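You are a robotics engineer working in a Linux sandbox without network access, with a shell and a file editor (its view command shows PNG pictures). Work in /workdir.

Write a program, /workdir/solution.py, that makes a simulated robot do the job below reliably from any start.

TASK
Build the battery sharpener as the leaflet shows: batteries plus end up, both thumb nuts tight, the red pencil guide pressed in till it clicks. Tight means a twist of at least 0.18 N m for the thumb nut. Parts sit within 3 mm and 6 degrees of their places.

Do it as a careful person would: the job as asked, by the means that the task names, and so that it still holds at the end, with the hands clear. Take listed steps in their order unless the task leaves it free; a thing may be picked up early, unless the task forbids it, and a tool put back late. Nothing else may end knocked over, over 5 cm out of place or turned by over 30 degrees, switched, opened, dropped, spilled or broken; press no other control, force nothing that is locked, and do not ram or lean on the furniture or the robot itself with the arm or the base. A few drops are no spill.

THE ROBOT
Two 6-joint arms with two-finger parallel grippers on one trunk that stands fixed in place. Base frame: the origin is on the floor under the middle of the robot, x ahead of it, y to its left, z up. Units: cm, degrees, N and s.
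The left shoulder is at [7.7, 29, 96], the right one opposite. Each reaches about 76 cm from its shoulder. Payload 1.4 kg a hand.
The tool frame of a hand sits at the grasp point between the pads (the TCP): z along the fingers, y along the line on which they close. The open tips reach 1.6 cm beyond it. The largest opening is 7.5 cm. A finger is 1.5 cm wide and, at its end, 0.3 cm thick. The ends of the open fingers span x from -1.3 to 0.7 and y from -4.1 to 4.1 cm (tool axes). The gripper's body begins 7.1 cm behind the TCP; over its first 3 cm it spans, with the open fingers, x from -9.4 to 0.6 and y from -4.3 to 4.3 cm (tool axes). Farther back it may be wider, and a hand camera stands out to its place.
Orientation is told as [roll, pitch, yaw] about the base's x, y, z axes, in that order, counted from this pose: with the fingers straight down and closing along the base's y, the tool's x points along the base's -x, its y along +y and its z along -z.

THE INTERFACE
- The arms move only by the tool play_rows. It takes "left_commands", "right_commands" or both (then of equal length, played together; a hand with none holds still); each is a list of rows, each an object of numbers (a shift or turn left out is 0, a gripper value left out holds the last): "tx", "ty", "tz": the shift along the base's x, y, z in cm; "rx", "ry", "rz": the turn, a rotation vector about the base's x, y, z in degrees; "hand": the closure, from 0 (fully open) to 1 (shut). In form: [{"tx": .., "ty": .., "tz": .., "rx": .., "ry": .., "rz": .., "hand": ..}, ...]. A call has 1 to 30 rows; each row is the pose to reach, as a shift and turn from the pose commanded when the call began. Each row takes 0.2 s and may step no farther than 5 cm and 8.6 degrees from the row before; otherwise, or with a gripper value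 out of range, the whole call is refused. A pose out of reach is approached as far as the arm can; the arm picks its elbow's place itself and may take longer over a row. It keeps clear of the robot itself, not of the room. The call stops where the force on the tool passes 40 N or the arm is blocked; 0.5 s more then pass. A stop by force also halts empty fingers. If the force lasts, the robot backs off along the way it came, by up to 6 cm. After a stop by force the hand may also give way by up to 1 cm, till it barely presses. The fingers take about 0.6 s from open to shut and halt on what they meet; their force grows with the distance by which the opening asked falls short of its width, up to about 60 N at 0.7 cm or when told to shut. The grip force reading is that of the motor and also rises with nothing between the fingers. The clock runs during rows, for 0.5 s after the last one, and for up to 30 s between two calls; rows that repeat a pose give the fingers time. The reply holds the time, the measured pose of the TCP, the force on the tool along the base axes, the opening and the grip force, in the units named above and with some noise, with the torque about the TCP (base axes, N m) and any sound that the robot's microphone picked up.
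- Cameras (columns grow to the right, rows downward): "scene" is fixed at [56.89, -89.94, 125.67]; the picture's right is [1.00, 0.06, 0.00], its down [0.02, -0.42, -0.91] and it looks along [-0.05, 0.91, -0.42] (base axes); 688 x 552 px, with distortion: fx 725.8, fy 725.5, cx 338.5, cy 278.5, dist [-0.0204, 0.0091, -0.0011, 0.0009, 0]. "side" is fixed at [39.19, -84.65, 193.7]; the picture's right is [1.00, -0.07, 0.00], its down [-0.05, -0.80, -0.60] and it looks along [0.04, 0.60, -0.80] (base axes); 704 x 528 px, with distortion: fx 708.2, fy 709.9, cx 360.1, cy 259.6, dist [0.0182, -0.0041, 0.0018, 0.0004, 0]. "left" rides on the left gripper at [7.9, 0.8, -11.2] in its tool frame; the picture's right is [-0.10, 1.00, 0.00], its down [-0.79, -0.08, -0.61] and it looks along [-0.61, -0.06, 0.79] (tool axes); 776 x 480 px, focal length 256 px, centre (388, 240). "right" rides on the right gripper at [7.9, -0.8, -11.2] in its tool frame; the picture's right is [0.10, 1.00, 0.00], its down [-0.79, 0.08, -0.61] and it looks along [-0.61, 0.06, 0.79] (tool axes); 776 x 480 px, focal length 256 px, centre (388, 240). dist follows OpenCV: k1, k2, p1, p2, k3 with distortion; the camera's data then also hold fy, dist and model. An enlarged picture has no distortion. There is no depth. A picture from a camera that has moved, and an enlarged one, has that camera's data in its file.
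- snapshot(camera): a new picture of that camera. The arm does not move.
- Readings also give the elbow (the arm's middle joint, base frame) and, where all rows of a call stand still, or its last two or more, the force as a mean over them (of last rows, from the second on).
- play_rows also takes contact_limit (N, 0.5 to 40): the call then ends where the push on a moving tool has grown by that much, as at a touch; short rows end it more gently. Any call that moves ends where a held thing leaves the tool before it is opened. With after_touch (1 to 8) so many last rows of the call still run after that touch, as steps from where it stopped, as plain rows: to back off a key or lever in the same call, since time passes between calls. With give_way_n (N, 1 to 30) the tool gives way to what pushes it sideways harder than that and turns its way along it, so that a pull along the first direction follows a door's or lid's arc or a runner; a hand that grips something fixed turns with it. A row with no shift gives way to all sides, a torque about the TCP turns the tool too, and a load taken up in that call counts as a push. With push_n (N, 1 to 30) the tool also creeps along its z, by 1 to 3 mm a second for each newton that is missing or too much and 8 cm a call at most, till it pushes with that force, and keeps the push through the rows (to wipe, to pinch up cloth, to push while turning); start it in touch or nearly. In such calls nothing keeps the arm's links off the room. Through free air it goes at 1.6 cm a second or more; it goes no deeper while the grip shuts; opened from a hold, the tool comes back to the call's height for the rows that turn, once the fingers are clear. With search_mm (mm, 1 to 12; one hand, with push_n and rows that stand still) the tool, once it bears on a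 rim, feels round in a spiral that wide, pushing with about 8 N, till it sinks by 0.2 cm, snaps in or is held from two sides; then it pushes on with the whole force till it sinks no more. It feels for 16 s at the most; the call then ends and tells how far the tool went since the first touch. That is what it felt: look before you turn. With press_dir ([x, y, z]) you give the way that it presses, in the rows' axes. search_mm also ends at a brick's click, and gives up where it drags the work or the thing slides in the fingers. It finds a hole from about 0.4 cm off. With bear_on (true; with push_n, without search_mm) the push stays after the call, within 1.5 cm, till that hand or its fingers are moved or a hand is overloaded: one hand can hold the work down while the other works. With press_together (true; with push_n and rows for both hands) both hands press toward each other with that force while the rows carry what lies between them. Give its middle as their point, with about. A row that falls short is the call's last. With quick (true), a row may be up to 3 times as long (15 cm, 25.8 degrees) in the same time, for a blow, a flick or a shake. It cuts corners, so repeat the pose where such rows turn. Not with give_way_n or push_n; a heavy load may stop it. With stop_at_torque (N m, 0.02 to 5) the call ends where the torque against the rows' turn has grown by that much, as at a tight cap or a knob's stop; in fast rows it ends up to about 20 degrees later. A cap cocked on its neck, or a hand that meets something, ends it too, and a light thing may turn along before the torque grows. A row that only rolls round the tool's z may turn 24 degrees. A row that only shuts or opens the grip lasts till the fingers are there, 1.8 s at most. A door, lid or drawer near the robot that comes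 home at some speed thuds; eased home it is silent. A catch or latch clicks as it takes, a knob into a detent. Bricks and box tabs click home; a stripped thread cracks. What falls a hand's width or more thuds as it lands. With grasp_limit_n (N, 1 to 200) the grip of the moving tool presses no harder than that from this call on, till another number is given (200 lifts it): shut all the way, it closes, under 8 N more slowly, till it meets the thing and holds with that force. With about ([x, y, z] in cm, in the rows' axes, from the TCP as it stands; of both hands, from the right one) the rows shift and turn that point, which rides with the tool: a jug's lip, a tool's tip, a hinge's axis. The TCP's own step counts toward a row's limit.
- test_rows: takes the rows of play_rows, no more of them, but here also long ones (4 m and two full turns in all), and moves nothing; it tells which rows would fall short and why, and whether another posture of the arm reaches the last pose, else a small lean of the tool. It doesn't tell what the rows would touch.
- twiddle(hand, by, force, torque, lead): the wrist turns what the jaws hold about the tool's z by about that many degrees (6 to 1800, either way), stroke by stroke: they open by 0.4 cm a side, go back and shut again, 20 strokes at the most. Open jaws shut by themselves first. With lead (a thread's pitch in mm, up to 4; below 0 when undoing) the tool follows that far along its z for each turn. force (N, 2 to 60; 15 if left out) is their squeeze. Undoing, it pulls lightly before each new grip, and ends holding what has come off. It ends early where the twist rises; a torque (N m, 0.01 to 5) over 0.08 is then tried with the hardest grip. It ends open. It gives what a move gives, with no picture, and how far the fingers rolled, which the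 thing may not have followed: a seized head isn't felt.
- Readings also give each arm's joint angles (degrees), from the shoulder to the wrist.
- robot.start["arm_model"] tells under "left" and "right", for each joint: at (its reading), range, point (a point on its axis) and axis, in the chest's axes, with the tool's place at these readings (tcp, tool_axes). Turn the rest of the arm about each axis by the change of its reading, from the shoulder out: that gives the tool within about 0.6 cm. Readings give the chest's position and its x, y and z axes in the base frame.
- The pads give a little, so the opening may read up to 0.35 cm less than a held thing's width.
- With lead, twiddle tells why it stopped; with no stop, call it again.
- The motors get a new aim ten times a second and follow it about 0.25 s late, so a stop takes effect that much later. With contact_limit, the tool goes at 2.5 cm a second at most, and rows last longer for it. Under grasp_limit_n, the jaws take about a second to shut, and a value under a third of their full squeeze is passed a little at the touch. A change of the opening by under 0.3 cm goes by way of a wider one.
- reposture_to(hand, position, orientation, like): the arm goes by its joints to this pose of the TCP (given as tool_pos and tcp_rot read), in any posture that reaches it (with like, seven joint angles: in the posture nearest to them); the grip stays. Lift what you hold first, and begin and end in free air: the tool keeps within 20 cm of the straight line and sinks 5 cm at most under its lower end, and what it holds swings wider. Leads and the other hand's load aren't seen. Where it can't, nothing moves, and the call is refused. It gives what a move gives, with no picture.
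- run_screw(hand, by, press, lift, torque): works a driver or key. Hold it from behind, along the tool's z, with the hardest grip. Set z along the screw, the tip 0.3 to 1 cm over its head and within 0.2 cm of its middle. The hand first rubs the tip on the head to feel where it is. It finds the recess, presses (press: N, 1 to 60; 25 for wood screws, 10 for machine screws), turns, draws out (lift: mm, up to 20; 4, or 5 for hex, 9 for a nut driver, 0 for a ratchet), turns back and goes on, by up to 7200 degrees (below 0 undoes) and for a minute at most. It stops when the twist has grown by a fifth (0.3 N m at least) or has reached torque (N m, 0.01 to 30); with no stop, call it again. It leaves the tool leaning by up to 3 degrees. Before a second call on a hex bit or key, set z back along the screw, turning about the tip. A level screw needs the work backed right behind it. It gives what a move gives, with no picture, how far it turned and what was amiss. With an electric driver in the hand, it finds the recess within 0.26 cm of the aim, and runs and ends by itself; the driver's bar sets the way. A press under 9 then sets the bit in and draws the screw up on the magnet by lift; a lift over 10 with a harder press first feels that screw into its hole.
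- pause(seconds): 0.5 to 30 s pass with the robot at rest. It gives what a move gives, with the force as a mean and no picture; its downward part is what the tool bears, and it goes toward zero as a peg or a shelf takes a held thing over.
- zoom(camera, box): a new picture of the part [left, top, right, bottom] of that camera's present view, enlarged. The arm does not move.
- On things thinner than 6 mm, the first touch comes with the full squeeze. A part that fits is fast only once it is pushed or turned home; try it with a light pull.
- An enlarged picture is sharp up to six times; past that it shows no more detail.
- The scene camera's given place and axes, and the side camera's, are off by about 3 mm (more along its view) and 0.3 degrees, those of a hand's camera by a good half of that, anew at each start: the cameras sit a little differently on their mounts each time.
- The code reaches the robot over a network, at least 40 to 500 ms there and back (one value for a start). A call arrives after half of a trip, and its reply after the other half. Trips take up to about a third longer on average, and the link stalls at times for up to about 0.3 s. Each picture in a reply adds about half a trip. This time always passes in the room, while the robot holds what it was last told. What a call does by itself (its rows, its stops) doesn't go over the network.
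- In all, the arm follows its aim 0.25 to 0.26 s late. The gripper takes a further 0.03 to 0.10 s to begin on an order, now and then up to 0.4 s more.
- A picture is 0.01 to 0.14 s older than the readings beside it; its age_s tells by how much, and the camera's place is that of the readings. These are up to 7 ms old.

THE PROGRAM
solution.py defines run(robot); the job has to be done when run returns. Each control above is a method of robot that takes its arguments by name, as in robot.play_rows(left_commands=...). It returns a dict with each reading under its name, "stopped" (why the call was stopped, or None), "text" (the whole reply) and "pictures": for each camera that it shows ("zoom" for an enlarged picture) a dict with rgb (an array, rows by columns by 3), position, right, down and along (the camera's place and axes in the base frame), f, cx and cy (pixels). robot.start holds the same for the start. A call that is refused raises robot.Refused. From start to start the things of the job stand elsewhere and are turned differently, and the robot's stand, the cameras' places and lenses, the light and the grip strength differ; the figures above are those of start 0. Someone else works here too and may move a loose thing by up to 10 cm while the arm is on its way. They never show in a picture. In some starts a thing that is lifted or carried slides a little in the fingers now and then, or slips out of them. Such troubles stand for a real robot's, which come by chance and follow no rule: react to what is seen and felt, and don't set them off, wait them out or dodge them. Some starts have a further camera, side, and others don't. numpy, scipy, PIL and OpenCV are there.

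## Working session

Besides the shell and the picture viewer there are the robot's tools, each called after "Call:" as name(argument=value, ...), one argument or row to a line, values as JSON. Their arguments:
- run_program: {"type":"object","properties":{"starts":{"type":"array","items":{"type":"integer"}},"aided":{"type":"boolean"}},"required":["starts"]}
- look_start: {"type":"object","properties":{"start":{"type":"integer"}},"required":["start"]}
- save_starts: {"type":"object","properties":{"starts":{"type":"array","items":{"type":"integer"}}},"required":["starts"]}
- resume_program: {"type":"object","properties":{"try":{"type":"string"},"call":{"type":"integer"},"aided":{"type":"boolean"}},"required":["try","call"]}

Start 0 reads:
time: 0.0
left_tool_pos: [30.43, 13.7, 99.37]
left_tcp_rot: [-0.4, 0.1, -0.2]
left_ft_force: [-0.5, 0.0, 0.2]
left_torque: [-0.01, 0.0, 0.01]
left_grip_width: 7.51
left_grasp_force: 0.1
left_joint angles: [29.4, 12.9, 0.0, 87.1, 79.9, 89.6, 29.2]
left_elbow: [12.5, 26.37, 121.61]
right_tool_pos: [26.41, -45.46, 101.05]
right_tcp_rot: [-0.6, 0.0, -0.2]
right_ft_force: [0.3, -0.1, 0.5]
right_torque: [0.0, 0.02, 0.02]
right_grip_width: 7.5
right_grasp_force: 0.1
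right_joint angles: [-31.7, 4.4, 0.0, 93.1, 82.2, 90.5, -31.5]
right_elbow: [9.46, -32.28, 122.15]
chest position: [0.01, 0.0, 96.01]
chest axes: [[1.0, 0.0002, 0.0], [-0.0002, 1.0, 0.0], [0.0, 0.0, 1.0]]
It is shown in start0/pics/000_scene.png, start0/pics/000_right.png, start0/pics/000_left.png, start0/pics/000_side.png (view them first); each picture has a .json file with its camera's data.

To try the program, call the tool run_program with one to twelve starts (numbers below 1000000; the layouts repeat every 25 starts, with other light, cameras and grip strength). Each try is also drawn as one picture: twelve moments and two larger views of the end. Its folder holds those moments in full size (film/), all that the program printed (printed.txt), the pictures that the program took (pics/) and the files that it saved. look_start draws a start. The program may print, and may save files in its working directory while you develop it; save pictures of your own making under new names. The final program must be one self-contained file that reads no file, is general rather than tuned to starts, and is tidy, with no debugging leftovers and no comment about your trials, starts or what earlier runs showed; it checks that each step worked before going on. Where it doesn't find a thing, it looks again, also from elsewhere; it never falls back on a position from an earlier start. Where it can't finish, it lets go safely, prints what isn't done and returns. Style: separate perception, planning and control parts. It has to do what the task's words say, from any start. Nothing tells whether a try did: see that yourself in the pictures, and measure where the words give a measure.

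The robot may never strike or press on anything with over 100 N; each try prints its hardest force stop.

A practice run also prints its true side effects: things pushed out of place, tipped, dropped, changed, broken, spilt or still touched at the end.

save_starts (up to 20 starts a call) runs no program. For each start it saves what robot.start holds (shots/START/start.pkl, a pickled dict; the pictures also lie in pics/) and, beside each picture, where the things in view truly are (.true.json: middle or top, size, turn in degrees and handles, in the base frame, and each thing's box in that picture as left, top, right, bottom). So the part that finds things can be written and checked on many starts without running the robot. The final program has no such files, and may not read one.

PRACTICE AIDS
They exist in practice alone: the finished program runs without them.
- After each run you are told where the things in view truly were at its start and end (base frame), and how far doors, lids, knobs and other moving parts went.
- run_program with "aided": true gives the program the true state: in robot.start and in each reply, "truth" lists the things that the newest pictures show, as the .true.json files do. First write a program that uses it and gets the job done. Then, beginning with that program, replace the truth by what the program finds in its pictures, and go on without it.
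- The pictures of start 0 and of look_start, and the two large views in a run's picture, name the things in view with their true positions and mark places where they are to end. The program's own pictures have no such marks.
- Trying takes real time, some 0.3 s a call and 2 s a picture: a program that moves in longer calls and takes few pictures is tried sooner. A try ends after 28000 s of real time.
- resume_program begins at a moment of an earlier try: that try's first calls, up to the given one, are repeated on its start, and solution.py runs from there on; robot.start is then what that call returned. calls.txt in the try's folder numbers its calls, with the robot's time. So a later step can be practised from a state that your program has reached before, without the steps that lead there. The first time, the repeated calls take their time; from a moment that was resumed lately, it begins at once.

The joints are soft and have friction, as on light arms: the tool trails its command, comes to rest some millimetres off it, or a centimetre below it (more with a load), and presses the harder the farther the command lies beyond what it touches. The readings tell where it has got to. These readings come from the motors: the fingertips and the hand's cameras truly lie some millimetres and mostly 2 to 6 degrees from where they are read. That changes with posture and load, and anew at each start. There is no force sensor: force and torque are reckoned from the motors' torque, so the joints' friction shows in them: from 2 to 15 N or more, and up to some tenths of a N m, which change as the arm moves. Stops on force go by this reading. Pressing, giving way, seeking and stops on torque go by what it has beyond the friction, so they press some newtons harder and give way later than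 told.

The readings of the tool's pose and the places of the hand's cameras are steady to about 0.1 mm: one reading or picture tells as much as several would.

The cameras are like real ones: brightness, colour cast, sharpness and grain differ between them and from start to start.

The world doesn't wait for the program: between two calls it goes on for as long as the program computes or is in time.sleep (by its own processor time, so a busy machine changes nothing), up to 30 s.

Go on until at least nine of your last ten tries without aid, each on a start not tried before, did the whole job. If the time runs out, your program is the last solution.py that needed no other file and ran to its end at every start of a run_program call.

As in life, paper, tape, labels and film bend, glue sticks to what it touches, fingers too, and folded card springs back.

```bash
cd /workdir; ls -laR . | head -50; nproc; free -g; python3 -c "import numpy, scipy, cv2, PIL; print(numpy.__version__, scipy.__version__, cv2.__version__, PIL.__version__)"; python3 --version; for f in start0/pics/*.json; do echo $f; cat $f; echo; done
```

```text
.:
total 16
drwxr-xr-x  4 agent agent 4096 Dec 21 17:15 .
drwxr-xr-x 22 root  root  4096 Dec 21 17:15 ..
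drwxr-xr-x  2 agent agent 4096 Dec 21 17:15 pics
drwxr-xr-x  3 agent agent 4096 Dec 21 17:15 start0

./pics:
total 8
drwxr-xr-x 2 agent agent 4096 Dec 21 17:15 .
drwxr-xr-x 4 agent agent 4096 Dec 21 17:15 ..

./start0:
total 12
drwxr-xr-x 3 agent agent 4096 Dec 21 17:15 .
drwxr-xr-x 4 agent agent 4096 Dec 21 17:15 ..
drwxr-xr-x 2 agent agent 4096 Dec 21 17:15 pics

./start0/pics:
total 1836
drwxr-xr-x 2 agent agent   4096 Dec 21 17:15 .
drwxr-xr-x 3 agent agent   4096 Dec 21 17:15 ..
-rw-r--r-- 1 agent agent    197 Jan  1  1970 000_left.json
-rw-r--r-- 1 agent agent 457450 Jan  1  1970 000_left.png
-rw-r--r-- 1 agent agent    198 Jan  1  1970 000_right.json
-rw-r--r-- 1 agent agent 438962 Jan  1  1970 000_right.png
-rw-r--r-- 1 agent agent    275 Jan  1  1970 000_scene.json
-rw-r--r-- 1 agent agent 465443 Jan  1  1970 000_scene.png
-rw-r--r-- 1 agent agent    274 Jan  1  1970 000_side.json
-rw-r--r-- 1 agent agent 486848 Jan  1  1970 000_side.png
2
               total        used        free      shared  buff/cache   available
Mem:               3           0           3           0           0           3
Swap:              0           0           0
2.3.5 1.16.1 4.12.0 12.3.0
Python 3.13.15
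start0/pics/000_left.json
{"position": [22.54, 14.59, 110.54], "right": [0.0998, 0.995, -0.0073], "down": [0.7865, -0.0744, 0.6132], "along": [0.6096, -0.0669, -0.7899], "f": 256.2, "cx": 388.0, "cy": 240.0, "age_s": 0.111}
start0/pics/000_right.json
{"position": [18.55, -46.12, 112.28], "right": [-0.0946, 0.9955, -0.0105], "down": [0.7866, 0.0812, 0.6121], "along": [0.6102, 0.0496, -0.7907], "f": 256.2, "cx": 388.0, "cy": 240.0, "age_s": 0.131}
start0/pics/000_scene.json
{"position": [56.89, -89.94, 125.67], "right": [0.9984, 0.0573, 0.0], "down": [0.0239, -0.4167, -0.9088], "along": [-0.0521, 0.9073, -0.4173], "f": 725.8, "cx": 338.5, "cy": 278.5, "fy": 725.5, "dist": [-0.0204, 0.0091, -0.0011, 0.0009, 0], "model": "radial", "age_s": 0.124}
start0/pics/000_side.json
{"position": [39.19, -84.65, 193.7], "right": [0.9977, -0.0672, 0.0], "down": [-0.0539, -0.8006, -0.5967], "along": [0.0401, 0.5954, -0.8024], "f": 708.2, "cx": 360.1, "cy": 259.6, "fy": 709.9, "dist": [0.0182, -0.0041, 0.0018, 0.0004, 0], "model": "radial", "age_s": 0.118}
```

View /workdir/start0/pics/000_scene.png

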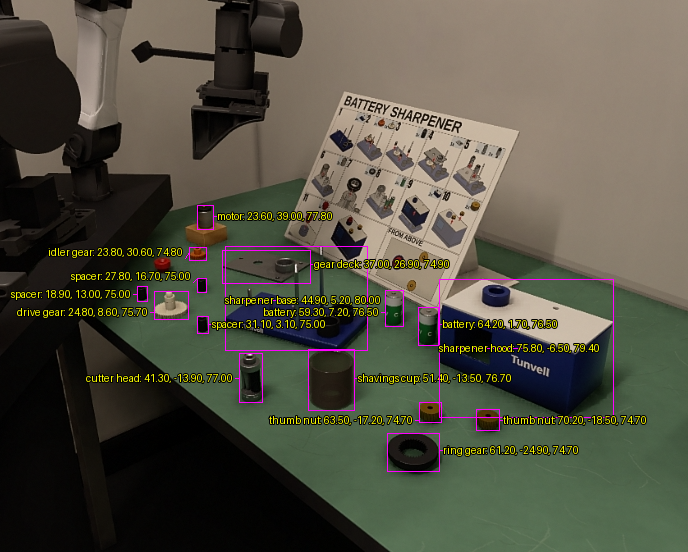

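View /workdir/start0/pics/000_right.png

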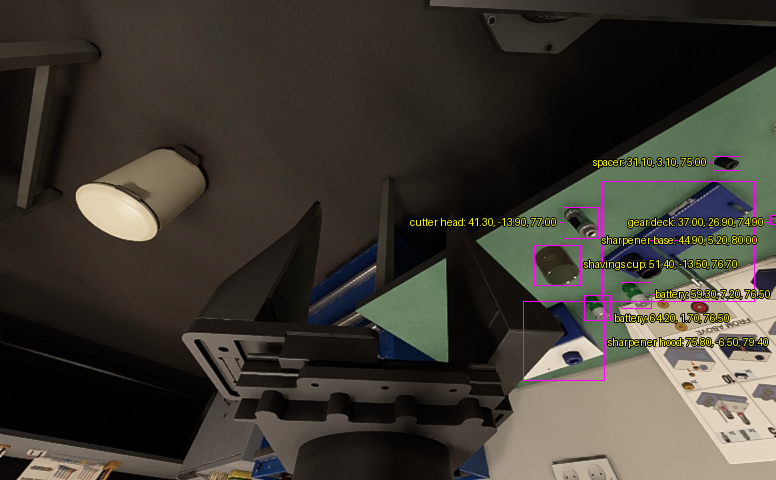

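View /workdir/start0/pics/000_left.png

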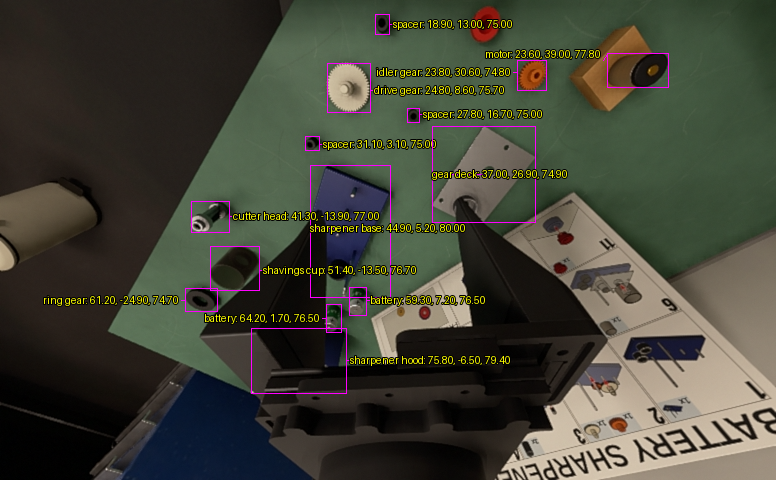

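View /workdir/start0/pics/000_side.png

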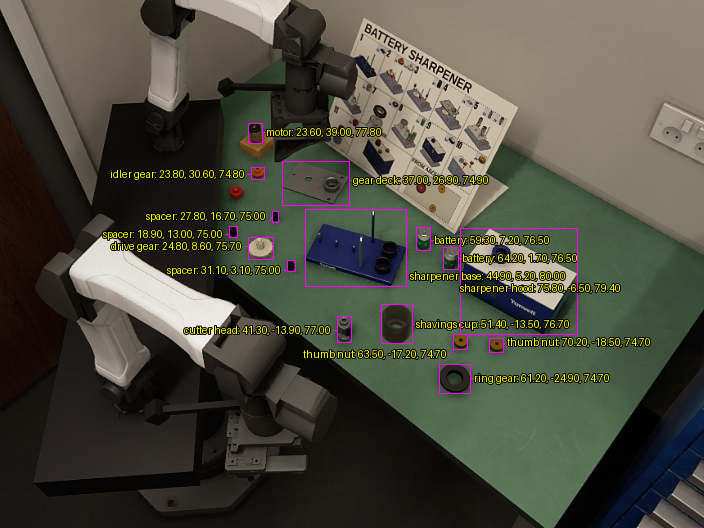

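Call:
save_starts(
  starts=[0,1,2,3,4,5,6,7,8,9,10,11,12],
)

```text
shots/0: start.pkl, pics/000_scene.true.json, pics/000_right.true.json, pics/000_left.true.json, pics/000_side.true.json
shots/1: start.pkl, pics/000_scene.true.json, pics/000_right.true.json, pics/000_left.true.json, pics/000_side.true.json
shots/2: start.pkl, pics/000_scene.true.json, pics/000_right.true.json, pics/000_left.true.json, pics/000_side.true.json
shots/3: start.pkl, pics/000_scene.true.json, pics/000_right.true.json, pics/000_left.true.json, pics/000_side.true.json
shots/4: start.pkl, pics/000_scene.true.json, pics/000_right.true.json, pics/000_left.true.json, pics/000_side.true.json
shots/5: start.pkl, pics/000_scene.true.json, pics/000_right.true.json, pics/000_left.true.json, pics/000_side.true.json
shots/6: start.pkl, pics/000_scene.true.json, pics/000_right.true.json, pics/000_left.true.json, pics/000_side.true.json
shots/7: start.pkl, pics/000_scene.true.json, pics/000_right.true.json, pics/000_left.true.json, pics/000_side.true.json
shots/8: start.pkl, pics/000_scene.true.json, pics/000_right.true.json, pics/000_left.true.json, pics/000_side.true.json
shots/9: start.pkl, pics/000_scene.true.json, pics/000_right.true.json, pics/000_left.true.json, pics/000_side.true.json
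shots/10: start.pkl, pics/000_scene.true.json, pics/000_right.true.json, pics/000_left.true.json, pics/000_side.true.json
shots/11: start.pkl, pics/000_scene.true.json, pics/000_right.true.json, pics/000_left.true.json, pics/000_side.true.json
shots/12: start.pkl, pics/000_scene.true.json, pics/000_right.true.json, pics/000_left.true.json, pics/000_side.true.json
```

```bash
cd /workdir; cat > solution.py <<'EOF'
import numpy as np, pickle
from PIL import Image
def run(robot):
    s = robot.start
    print({k:v for k,v in s.items() if k not in ('pictures',)})
    boxes = {'a':[280,80,530,310],'b':[320,100,430,190],'c':[400,110,510,200],'d':[295,150,405,240],'e':[380,170,490,260],'f':[280,200,390,280],'g':[360,220,470,310],
      'base':[215,235,375,360],'left':[130,195,240,285],'left2':[125,270,235,345],'mid':[230,335,365,420],'right':[375,390,510,480],'hood':[430,265,625,425],'bat':[370,280,450,355]}
    for k,b in boxes.items():
        r = robot.zoom(camera='scene', box=b)
        p = r['pictures']['zoom']
        print(k, {a:(v if a!='rgb' else v.shape) for a,v in p.items()})
        Image.fromarray(p['rgb']).save('z_%s.png'%k)
    print(r['text'])
    print([a for a in dir(robot)])
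EOF
```

```text
(no output)
```

Call:
run_program(
  starts=[0],
  aided=true,
)

```text
start 0: the program ran to its end; ended at 5 s after 14 calls; force stops 0; side effects: none; picture: runs/002_start0/film.png
truly, at the start (base frame, cm): sharpener base middle [44.9, 5.2, 80.0], turned -24.0 degrees; drive gear middle [24.8, 8.6, 75.7], turned -75.0 degrees; idler gear middle [23.8, 30.6, 74.8], turned -38.0 degrees; spacer middle [31.1, 3.1, 75.0], turned -38.0 degrees; spacer middle [27.8, 16.7, 75.0], turned -27.0 degrees; spacer middle [18.9, 13.0, 75.0], turned -48.0 degrees; gear deck middle [37.0, 26.9, 74.9], turned -28.0 degrees; motor middle [23.6, 39.0, 77.8], turned -38.0 degrees; cutter head middle [41.3, -13.9, 77.0], turned -19.0 degrees; shavings cup middle [51.4, -13.5, 76.7], turned -34.0 degrees; ring gear middle [61.2, -24.9, 74.7], turned -29.0 degrees; battery middle [59.3, 7.2, 76.5], turned -16.0 degrees; battery middle [64.2, 1.7, 76.5], turned -25.0 degrees; sharpener hood middle [75.8, -6.5, 79.4], turned -39.0 degrees; thumb nut middle [63.5, -17.2, 74.7], turned -19.0 degrees; thumb nut middle [70.2, -18.5, 74.7], turned -36.0 degrees
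truly, at the end (base frame, cm): sharpener base middle [44.9, 5.2, 80.0], turned -24.0 degrees; drive gear middle [24.8, 8.6, 75.7], turned -75.0 degrees; idler gear middle [23.8, 30.6, 74.8], turned -38.0 degrees; spacer middle [31.1, 3.1, 75.0], turned -38.0 degrees; spacer middle [27.8, 16.7, 75.0], turned -27.0 degrees; spacer middle [18.9, 13.0, 75.0], turned -48.0 degrees; gear deck middle [37.0, 26.9, 74.9], turned -28.0 degrees; motor middle [23.6, 39.0, 77.8], turned -38.0 degrees; cutter head middle [41.3, -13.9, 77.0], turned -19.0 degrees; shavings cup middle [51.4, -13.5, 76.7], turned -34.0 degrees; ring gear middle [61.2, -24.9, 74.7], turned -29.0 degrees; battery middle [59.3, 7.2, 76.5], turned -16.0 degrees; battery middle [64.2, 1.7, 76.5], turned -25.0 degrees; sharpener hood middle [75.8, -6.5, 79.4], turned -39.0 degrees; thumb nut middle [63.5, -17.2, 74.7], turned -19.0 degrees; thumb nut middle [70.2, -18.5, 74.7], turned -36.0 degrees
3, 0.    ]), 'down': array([ 0.0239, -0.4167, -0.9088]), 'along': array([-0.0521,  0.9073, -0.4173]), 'f': 4415.3, 'cx': -121.7, 'cy': 355.8, 'age_s': 0.139, 'rgb': (548, 688, 3)}
base {'position': array([ 56.89, -89.94, 125.67]), 'right': array([0.9984, 0.0573, 0.    ]), 'down': array([ 0.0239, -0.4167, -0.9088]), 'along': array([-0.0521,  0.9073, -0.4173]), 'f': 3118.1, 'cx': 531.2, 'cy': 192.0, 'age_s': 0.141, 'rgb': (548, 688, 3)}
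left {'position': array([ 56.89, -89.94, 125.67]), 'right': array([0.9984, 0.0573, 0.    ]), 'down': array([ 0.0239, -0.4167, -0.9088]), 'along': array([-0.0521,  0.9073, -0.4173]), 'f': 4407.3, 'cx': 1278.0, 'cy': 507.9, 'age_s': 0.137, 'rgb': (548, 688, 3)}
left2 {'position': array([ 56.89, -89.94, 125.67]), 'right': array([0.9984, 0.0573, 0.    ]), 'down': array([ 0.0239, -0.4167, -0.9088]), 'along': array([-0.0521,  0.9073, -0.4173]), 'f': 4518.3, 'cx': 1332.9, 'cy': 92.3, 'age_s': 0.12, 'rgb': (548, 688, 3)}
mid {'position': array([ 56.89, -89.94, 125.67]), 'right': array([0.9984, 0.0573, 0.    ]), 'down': array([ 0.0239, -0.4167, -0.9088]), 'along': array([-0.0521,  0.9073, -0.4173]), 'f': 3692.0, 'cx': 552.9, 'cy': -230.9, 'age_s': 0.136, 'rgb': (548, 688, 3)}
right {'position': array([ 56.89, -89.94, 125.67]), 'right': array([0.9984, 0.0573, 0.    ]), 'down': array([ 0.0239, -0.4167, -0.9088]), 'along': array([-0.0521,  0.9073, -0.4173]), 'f': 3687.6, 'cx': -185.5, 'cy': -523.6, 'age_s': 0.128, 'rgb': (548, 688, 3)}
hood {'position': array([ 56.89, -89.94, 125.67]), 'right': array([0.9984, 0.0573, 0.    ]), 'down': array([ 0.0239, -0.4167, -0.9088]), 'along': array([-0.0521,  0.9073, -0.4173]), 'f': 2474.0, 'cx': -301.7, 'cy': 45.8, 'age_s': 0.121, 'rgb': (548, 688, 3)}
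bat {'position': array([ 56.89, -89.94, 125.67]), 'right': array([0.9984, 0.0573, 0.    ]), 'down': array([ 0.0239, -0.4167, -0.9088]), 'along': array([-0.0521,  0.9073, -0.4173]), 'f': 5294.5, 'cx': -177.9, 'cy': -10.9, 'age_s': 0.113, 'rgb': (548, 688, 3)}
7.29 times; it has an f, cx and cy of its own
['Refused', '__class__', '__delattr__', '__dict__', '__dir__', '__doc__', '__eq__', '__firstlineno__', '__format__', '__ge__', '__getattr__', '__getattribute__', '__getstate__', '__gt__', '__hash__', '__init__', '__init_subclass__', '__le__', '__lt__', '__module__', '__ne__', '__new__', '__reduce__', '__reduce_ex__', '__repr__', '__setattr__', '__sizeof__', '__static_attributes__', '__str__', '__subclasshook__', '__weakref__', '_answer', '_n', 'start']
```

```bash
cd /workdir; ls -R runs/002_start0 | head -80; head -c 7000 runs/002_start0/printed.txt; cat shots/0/pics/000_scene.true.json
```

```text
runs/002_start0:
calls.txt
film
film.png
pics
printed.txt
solution.py
z_a.png
z_b.png
z_base.png
z_bat.png
z_c.png
z_d.png
z_e.png
z_f.png
z_g.png
z_hood.png
z_left.png
z_left2.png
z_mid.png
z_right.png

runs/002_start0/film:
00_0s.png
01_0s.png
02_0s.png
03_0s.png
04_0s.png
05_0s.png
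06_5s.png
07_5s.png
08_5s.png
09_5s.png
10_5s.png
11_5s.png

runs/002_start0/pics:
000_left.json
000_left.png
000_right.json
000_right.png
000_scene.json
000_scene.png
000_side.json
000_side.png
001_zoom.json
001_zoom.png
002_zoom.json
002_zoom.png
003_zoom.json
003_zoom.png
004_zoom.json
004_zoom.png
005_zoom.json
005_zoom.png
006_zoom.json
006_zoom.png
007_zoom.json
007_zoom.png
008_zoom.json
008_zoom.png
009_zoom.json
009_zoom.png
010_zoom.json
010_zoom.png
011_zoom.json
011_zoom.png
012_zoom.json
012_zoom.png
013_zoom.json
013_zoom.png
014_zoom.json
014_zoom.png
{'stopped': None, 'text': 'time: 0.0\nleft_tool_pos: [30.43, 13.7, 99.37]\nleft_tcp_rot: [-0.4, 0.1, -0.2]\nleft_ft_force: [-0.5, 0.0, 0.2]\nleft_torque: [-0.01, 0.0, 0.01]\nleft_grip_width: 7.51\nleft_grasp_force: 0.1\nleft_joint angles: [29.4, 12.9, 0.0, 87.1, 79.9, 89.6, 29.2]\nleft_elbow: [12.5, 26.37, 121.61]\nright_tool_pos: [26.41, -45.46, 101.05]\nright_tcp_rot: [-0.6, 0.0, -0.2]\nright_ft_force: [0.3, -0.1, 0.5]\nright_torque: [0.0, 0.02, 0.02]\nright_grip_width: 7.5\nright_grasp_force: 0.1\nright_joint angles: [-31.7, 4.4, 0.0, 93.1, 82.2, 90.5, -31.5]\nright_elbow: [9.46, -32.28, 122.15]\nchest position: [0.01, 0.0, 96.01]\nchest axes: [[1.0, 0.0002, 0.0], [-0.0002, 1.0, 0.0], [0.0, 0.0, 1.0]]', 'time': 0.0, 'left_tool_pos': [30.43, 13.7, 99.37], 'left_tcp_rot': [-0.4, 0.1, -0.2], 'left_ft_force': [-0.5, 0.0, 0.2], 'left_torque': [-0.01, 0.0, 0.01], 'left_grip_width': 7.51, 'left_grasp_force': 0.1, 'left_joint angles': [29.4, 12.9, 0.0, 87.1, 79.9, 89.6, 29.2], 'left_elbow': [12.5, 26.37, 121.61], 'right_tool_pos': [26.41, -45.46, 101.05], 'right_tcp_rot': [-0.6, 0.0, -0.2], 'right_ft_force': [0.3, -0.1, 0.5], 'right_torque': [0.0, 0.02, 0.02], 'right_grip_width': 7.5, 'right_grasp_force': 0.1, 'right_joint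 angles': [-31.7, 4.4, 0.0, 93.1, 82.2, 90.5, -31.5], 'right_elbow': [9.46, -32.28, 122.15], 'chest position': [0.01, 0.0, 96.01], 'chest axes': [[1.0, 0.0002, 0.0], [-0.0002, 1.0, 0.0], [0.0, 0.0, 1.0]], 'truth': [{'name': 'sharpener base', 'centre': [44.9, 5.2, 80.0], 'size': [19.0, 10.0, 12.1], 'yaw': -24.0, 'tilt': 0, 'foot_top_z': [74.0, 86.1]}, {'name': 'drive gear', 'centre': [24.8, 8.6, 75.7], 'size': [4.9, 4.9, 3.5], 'yaw': -75.0, 'tilt': 0, 'foot_top_z': [74.0, 77.5]}, {'name': 'idler gear', 'centre': [23.8, 30.6, 74.8], 'size': [2.7, 2.7, 1.7], 'yaw': -38.0, 'tilt': 0, 'foot_top_z': [74.0, 75.7]}, {'name': 'spacer', 'centre': [31.1, 3.1, 75.0], 'size': [1.4, 1.4, 2.0], 'yaw': -38.0, 'tilt': 0, 'foot_top_z': [74.0, 76.0]}, {'name': 'spacer', 'centre': [27.8, 16.7, 75.0], 'size': [1.4, 1.4, 2.0], 'yaw': -27.0, 'tilt': 0, 'foot_top_z': [74.0, 76.0]}, {'name': 'spacer', 'centre': [18.9, 13.0, 75.0], 'size': [1.4, 1.4, 2.0], 'yaw': -48.0, 'tilt': 0, 'foot_top_z': [74.0, 76.0]}, {'name': 'gear deck', 'centre': [37.0, 26.9, 74.9], 'size': [12.8, 8.8, 1.9], 'yaw': -28.0, 'tilt': 0, 'foot_top_z': [74.0, 75.9]}, {'name': 'motor', 'centre': [23.6, 39.0, 77.8], 'size': [2.8, 2.8, 6.4], 'yaw': -38.0, 'tilt': 0, 'foot_top_z': [74.6, 81.0]}, {'name': 'cutter head', 'centre': [41.3, -13.9, 77.0], 'size': [2.6, 2.6, 6.0], 'yaw': -19.0, 'tilt': 0, 'foot_top_z': [74.0, 80.0]}, {'name': 'shavings cup', 'centre': [51.4, -13.5, 76.7], 'size': [5.6, 5.6, 5.4], 'yaw': -34.0, 'tilt': 0, 'foot_top_z': [74.0, 79.4]}, {'name': 'ring gear', 'centre': [61.2, -24.9, 74.7], 'size': [5.6, 5.6, 1.4], 'yaw': -29.0, 'tilt': 0, 'foot_top_z': [74.0, 75.4]}, {'name': 'battery', 'centre': [59.3, 7.2, 76.5], 'size': [2.6, 2.6, 5.0], 'yaw': -16.0, 'tilt': 0, 'foot_top_z': [74.0, 79.0]}, {'name': 'battery',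 'centre': [64.2, 1.7, 76.5], 'size': [2.6, 2.6, 5.0], 'yaw': -25.0, 'tilt': 0, 'foot_top_z': [74.0, 79.0]}, {'name': 'sharpener hood', 'centre': [75.8, -6.5, 79.4], 'size': [19.0, 10.0, 10.9], 'yaw': -39.0, 'tilt': 0, 'foot_top_z': [74.0, 84.9]}, {'name': 'thumb nut', 'centre': [63.5, -17.2, 74.7], 'size': [2.6, 2.6, 1.5], 'yaw': -19.0, 'tilt': 0, 'foot_top_z': [74.0, 75.5]}, {'name': 'thumb nut', 'centre': [70.2, -18.5, 74.7], 'size': [2.6, 2.6, 1.5], 'yaw': -36.0, 'tilt': 0, 'foot_top_z': [74.0, 75.5]}], 'arm_model': {'left': {'at': [29.36, 12.91, 0.0, 87.08, 79.87, 89.64, 29.2], 'range': [[-148.0, 173.0], [-88.0, 118.0], [0.0, 0.0], [2.0, 175.0], [-88.0, 88.0], [2.0, 178.0], [-118.0, 118.0]], 'point': [[6.0, 30.0, -4.09], [7.74, 29.02, 0.0], [7.74, 29.02, 0.0], [12.88, 26.13, 25.73], [34.82, 13.79, 27.39], [38.28, 11.84, 20.0], [34.83, 13.76, 16.46]], 'axis': [[0.0, 0.0, -1.0], [0.4903, 0.8716, 0.0], [0.0, 0.0, 0.0], [0.4903, 0.8716, 0.0], [0.4903, 0.8716, 0.0], [0.8716, -0.4903, 0.0025], [0.0009, 0.0067, 1.0]], 'slides': [False, False, False, False, False, False, False], 'tcp': [30.42, 13.68, 3.37], 'tool_axes': [[-1.0, 0.0028, 0.0009], [0.0028, 1.0, -0.0067], [-0.0009, -0.0067, -1.0]]}, 'right': {'at': [-31.71, 4.43, 0.0, 93.07, 82.22, 90.5, -31.5], 'range': [[-148.0, 173.0], [-88.0, 118.0], [0.0, 0.0], [2.0, 175.0], [-88.0, 88.0], [2.0, 178.0], [-118.0, 118.0]], 'point': [[6.0, -30.0, -4.09], [7.7, -31.05, 0.0], [7.7, -31.05, 0.0], [9.44, -32.12, 26.32], [30.77, -45.3, 29.07], [34.16, -47.4, 21.69], [30.8, -45.35, 18.14]], 'axis': [[0.0, 0.0, 1.0], [0.5256, 0.8508, 0.0], [0.0, 0.0, 0.0], [0.5256, 0.8508, 0.0], [0.5256, 0.8508, 0.0], [-0.8508, 0.5256, -0.0049], [-0.0004, -0.01, -1.0]], 'slides': [False, False, False, False, False, False, False], 'tcp': [26.39, -45.47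, 5.04], 'tool_axes': [[-1.0, 0.0036, 0.0004], [0.0036, 0.9999, -0.01], [-0.0004, -0.01, -1.0]]}}}
a {'position': array([ 56.89, -89.94, 125.67]), 'right': array([0.9984, 0.0573, 0.    ]), 'down': array([ 0.0239, -0.4167, -0.9088]), 'along': array([-0.0521,  0.9073, -0.4173]), 'f': 1725.8, 'cx': 185.7, 'cy': 472.5, 'age_s': 0.133, 'rgb': (548, 688, 3)}
b {'position': array([ 56.89, -89.94, 125.67]), 'right': array([0.9984, 0.0573, 0.    ]), 'down': array([ 0.0239, -0.4167, -0.9088]), 'along': array([-0.0521,  0.9073, -0.4173]), 'f': 4411.3, 'cx': 122.1, 'cy': 1085.6, 'age_s': 0.123, 'rgb': (548, 688, 3)}
c {'position': array([ 56.89, -89.94, 125.67]), 'right': array([0.9984, 0.0573, 0.    ]), 'down': array([ 0.0239, -0.4167, -0.9088]), 'along': array([-0.0521,  0.9073, -0.4173]), 'f': 4411.3, 'cx': -364.5, 'cy': 1025.2, 'age_s': 0.135, 'rgb': (548, 688, 3)}
d {'position': array([ 56.89, -89.94, 125.67]), 'right': array([0.9984, 0.0573, 0.    ]), 'down': array([ 0.0239, -0.4167, -0.9088]), 'along': array([-0.0521,  0.9073, -0.4173]), 'f': 4415.3, 'cx': 274.1, 'cy': 782.2, 'age_s': 0.111, 'rgb': (548, 688, 3)}
e {'position': array([ 56.89, -89.94, 125.67]), 'right': array([0.9984, 0.0573, 0.    ]), 'down': array([ 0.0239, -0.4167, -0.9088]), 'along': array([-0.0521,  0.9073, -0.4173]), 'f': 4415.3, 'cx': -243.2, 'cy': 660.2, 'age_s': 0.12, 'rgb': (548, 688, 3)}
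f {'position': array([ 56.89, -89.94, 125.67]), 'right': array([0.9984, 0.0573, 0.    ]), 'down': array([ 0.0239, -0.4167, -0.9088]), 'along': array([-0.0521,  0.9073, -0.4173]), 'f': 4538.6, 'cx': 365.7, 'cy': 514.8, 'age_s': 0.126, 'rgb': (548, 688, 3)}
g {'position': array([ 56.89, -89.94, 125.67]), 'right': array([0.9984, 0.0573, 0.    ]), 'down': array([ 0.0239, -0.4167, -0.9088]), 'along': array([-0.0521,  0.9073, -0.4173]), 'f': 4415.3, 'cx': -121.7, 'cy': 355.8, 'age_s': 0.139, 'rgb': (548, 688, 3)}
base {'position': array([ 56.89, -89.94, 125.67]), 'right': array([0.9984, 0.0573, 0.    ]), 'down': array([ 0.0239, -0.4167, -0.9088]), 'along': array([-0.0521,  0.9073, -0.4173]), 'f': 3118.1, 'cx': 531.2, 'cy': 192.0, 'age_s': 0.141, 'rgb': (548, 688, 3)}
{"time_s": 0.0, "things": [{"name": "sharpener base", "centre": [44.9, 5.2, 80.0], "size": [19.0, 10.0, 12.1], "yaw": -24.0, "tilt": 0, "foot_top_z": [74.0, 86.1], "box": [225, 246, 367, 350]}, {"name": "drive gear", "centre": [24.8, 8.6, 75.7], "size": [4.9, 4.9, 3.5], "yaw": -75.0, "tilt": 0, "foot_top_z": [74.0, 77.5], "box": [154, 291, 188, 319]}, {"name": "idler gear", "centre": [23.8, 30.6, 74.8], "size": [2.7, 2.7, 1.7], "yaw": -38.0, "tilt": 0, "foot_top_z": [74.0, 75.7], "box": [189, 247, 206, 260]}, {"name": "spacer", "centre": [31.1, 3.1, 75.0], "size": [1.4, 1.4, 2.0], "yaw": -38.0, "tilt": 0, "foot_top_z": [74.0, 76.0], "box": [197, 316, 208, 333]}, {"name": "spacer", "centre": [27.8, 16.7, 75.0], "size": [1.4, 1.4, 2.0], "yaw": -27.0, "tilt": 0, "foot_top_z": [74.0, 76.0], "box": [197, 278, 206, 292]}, {"name": "spacer", "centre": [18.9, 13.0, 75.0], "size": [1.4, 1.4, 2.0], "yaw": -48.0, "tilt": 0, "foot_top_z": [74.0, 76.0], "box": [137, 286, 147, 301]}, {"name": "gear deck", "centre": [37.0, 26.9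, 74.9], "size": [12.8, 8.8, 1.9], "yaw": -28.0, "tilt": 0, "foot_top_z": [74.0, 75.9], "box": [222, 250, 310, 283]}, {"name": "motor", "centre": [23.6, 39.0, 77.8], "size": [2.8, 2.8, 6.4], "yaw": -38.0, "tilt": 0, "foot_top_z": [74.6, 81.0], "box": [197, 205, 213, 229]}, {"name": "cutter head", "centre": [41.3, -13.9, 77.0], "size": [2.6, 2.6, 6.0], "yaw": -19.0, "tilt": 0, "foot_top_z": [74.0, 80.0], "box": [239, 353, 262, 402]}, {"name": "shavings cup", "centre": [51.4, -13.5, 76.7], "size": [5.6, 5.6, 5.4], "yaw": -34.0, "tilt": 0, "foot_top_z": [74.0, 79.4], "box": [308, 349, 354, 410]}, {"name": "ring gear", "centre": [61.2, -24.9, 74.7], "size": [5.6, 5.6, 1.4], "yaw": -29.0, "tilt": 0, "foot_top_z": [74.0, 75.4], "box": [387, 433, 439, 471]}, {"name": "battery", "centre": [59.3, 7.2, 76.5], "size": [2.6, 2.6, 5.0], "yaw": -16.0, "tilt": 0, "foot_top_z": [74.0, 79.0], "box": [385, 290, 403, 326]}, {"name": "battery", "centre": [64.2, 1.7, 76.5], "size": [2.6, 2.6, 5.0], "yaw": -25.0, "tilt": 0, "foot_top_z": [74.0, 79.0], "box": [418, 307, 438, 345]}, {"name": "sharpener hood", "centre": [75.8, -6.5, 79.4], "size": [19.0, 10.0, 10.9], "yaw": -39.0, "tilt": 0, "foot_top_z": [74.0, 84.9], "box": [439, 279, 613, 417]}, {"name": "thumb nut", "centre": [63.5, -17.2, 74.7], "size": [2.6, 2.6, 1.5], "yaw": -19.0, "tilt": 0, "foot_top_z": [74.0, 75.5], "box": [419, 402, 441, 422]}, {"name": "thumb nut", "centre": [70.2, -18.5, 74.7], "size": [2.6, 2.6, 1.5], "yaw": -36.0, "tilt": 0, "foot_top_z": [74.0, 75.5], "box": [476, 409, 499, 430]}]}
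```

View /workdir/runs/002_start0/z_a.png

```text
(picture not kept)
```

View /workdir/runs/002_start0/z_b.png

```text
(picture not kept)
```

View /workdir/runs/002_start0/z_c.png

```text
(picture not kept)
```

View /workdir/runs/002_start0/z_d.png

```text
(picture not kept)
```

View /workdir/runs/002_start0/z_e.png

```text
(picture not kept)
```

View /workdir/runs/002_start0/z_g.png

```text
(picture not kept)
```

View /workdir/runs/002_start0/z_base.png

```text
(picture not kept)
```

```bash
cd /workdir/runs/002_start0; python3 -c "
from PIL import Image
ims=[Image.open('z_%s.png'%k) for k in ['left','left2','mid','right','hood','bat']]
W=Image.new('RGB',(688*2,548*2))
for i,im in enumerate(ims[:4]): W.paste(im,((i%2)*688,(i//2)*548))
W.save('/tmp/a.png')
W=Image.new('RGB',(688*2,548))
for i,im in enumerate(ims[4:]): W.paste(im,((i%2)*688,(i//2)*548))
W.save('/tmp/b.png')
"
cd /workdir; python3 -c "
from PIL import Image
import pickle
W=Image.new('RGB',(688*3,552*2))
W2=Image.new('RGB',(688*3,552*2))
for i in range(1,13):
    s=pickle.load(open('shots/%d/start.pkl'%i,'rb'))
    print(i,list(s['pictures']),s['pictures']['scene']['position'],s['pictures']['scene']['rgb'].shape, s['left_tool_pos'], s['right_tool_pos'], s['chest position'])
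    im=Image.fromarray(s['pictures']['scene']['rgb'])
    j=(i-1)%6
    (W if i<7 else W2).paste(im,((j%3)*688,(j//3)*552))
W.save('/tmp/c.png');W2.save('/tmp/d.png')
"
```

```text
1 ['scene', 'right', 'left', 'side'] [ 20.17  30.87 179.49] (552, 688, 3) [27.94, 43.74, 95.95] [33.69, -20.59, 96.09] [0.01, 0.01, 95.98]
2 ['scene', 'right', 'left', 'side'] [ -3.62 -72.19 118.75] (552, 688, 3) [32.51, 22.43, 96.11] [28.34, -42.84, 98.86] [0.0, 0.02, 95.99]
3 ['scene', 'right', 'left', 'side'] [ -1.34 -86.32 121.32] (552, 688, 3) [27.09, 4.14, 96.08] [30.66, -25.0, 96.1] [0.0, 0.01, 96.01]
4 ['scene', 'right', 'left', 'side'] [ 48.17 -96.25 110.7 ] (552, 688, 3) [30.9, 12.56, 96.1] [26.84, -45.56, 95.99] [0.0, 0.0, 96.03]
5 ['scene', 'right', 'left', 'side'] [ 11.1  -79.21 112.93] (552, 688, 3) [27.6, 44.17, 96.0] [33.4, -21.17, 96.11] [-0.0, -0.01, 95.98]
6 ['scene', 'right', 'left', 'side'] [ 69.07 -90.75 128.65] (552, 688, 3) [27.94, 43.55, 96.01] [24.0, -48.98, 96.08] [0.0, -0.01, 96.01]
7 ['scene', 'right', 'left', 'side'] [ 22.29 -94.43 111.31] (552, 688, 3) [31.72, 10.39, 98.75] [24.66, -47.72, 100.69] [0.01, -0.01, 96.0]
8 ['scene', 'right', 'left', 'side'] [ -6.85 -76.15 106.24] (552, 688, 3) [28.4, 42.53, 96.06] [32.23, -22.75, 96.11] [-0.0, 0.0, 96.0]
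9 ['scene', 'right', 'left', 'side'] [ 19.4  -83.49 110.03] (552, 688, 3) [27.63, 44.44, 96.12] [35.18, -17.94, 96.13] [0.01, -0.0, 96.01]
10 ['scene', 'right', 'left', 'side'] [  7.28 -98.47 112.86] (552, 688, 3) [31.16, 35.91, 95.9] [29.59, -30.42, 96.11] [0.0, -0.01, 96.0]
11 ['scene', 'right', 'left', 'side'] [ 86.92 -74.76 129.36] (552, 688, 3) [27.28, 44.94, 95.94] [34.53, -19.22, 96.1] [0.01, 0.01, 95.99]
12 ['scene', 'right', 'left', 'side'] [  68.76 -100.7   122.35] (552, 688, 3) [28.99, 41.62, 95.98] [27.45, -57.57, 96.1] [-0.0, -0.01, 96.0]
```

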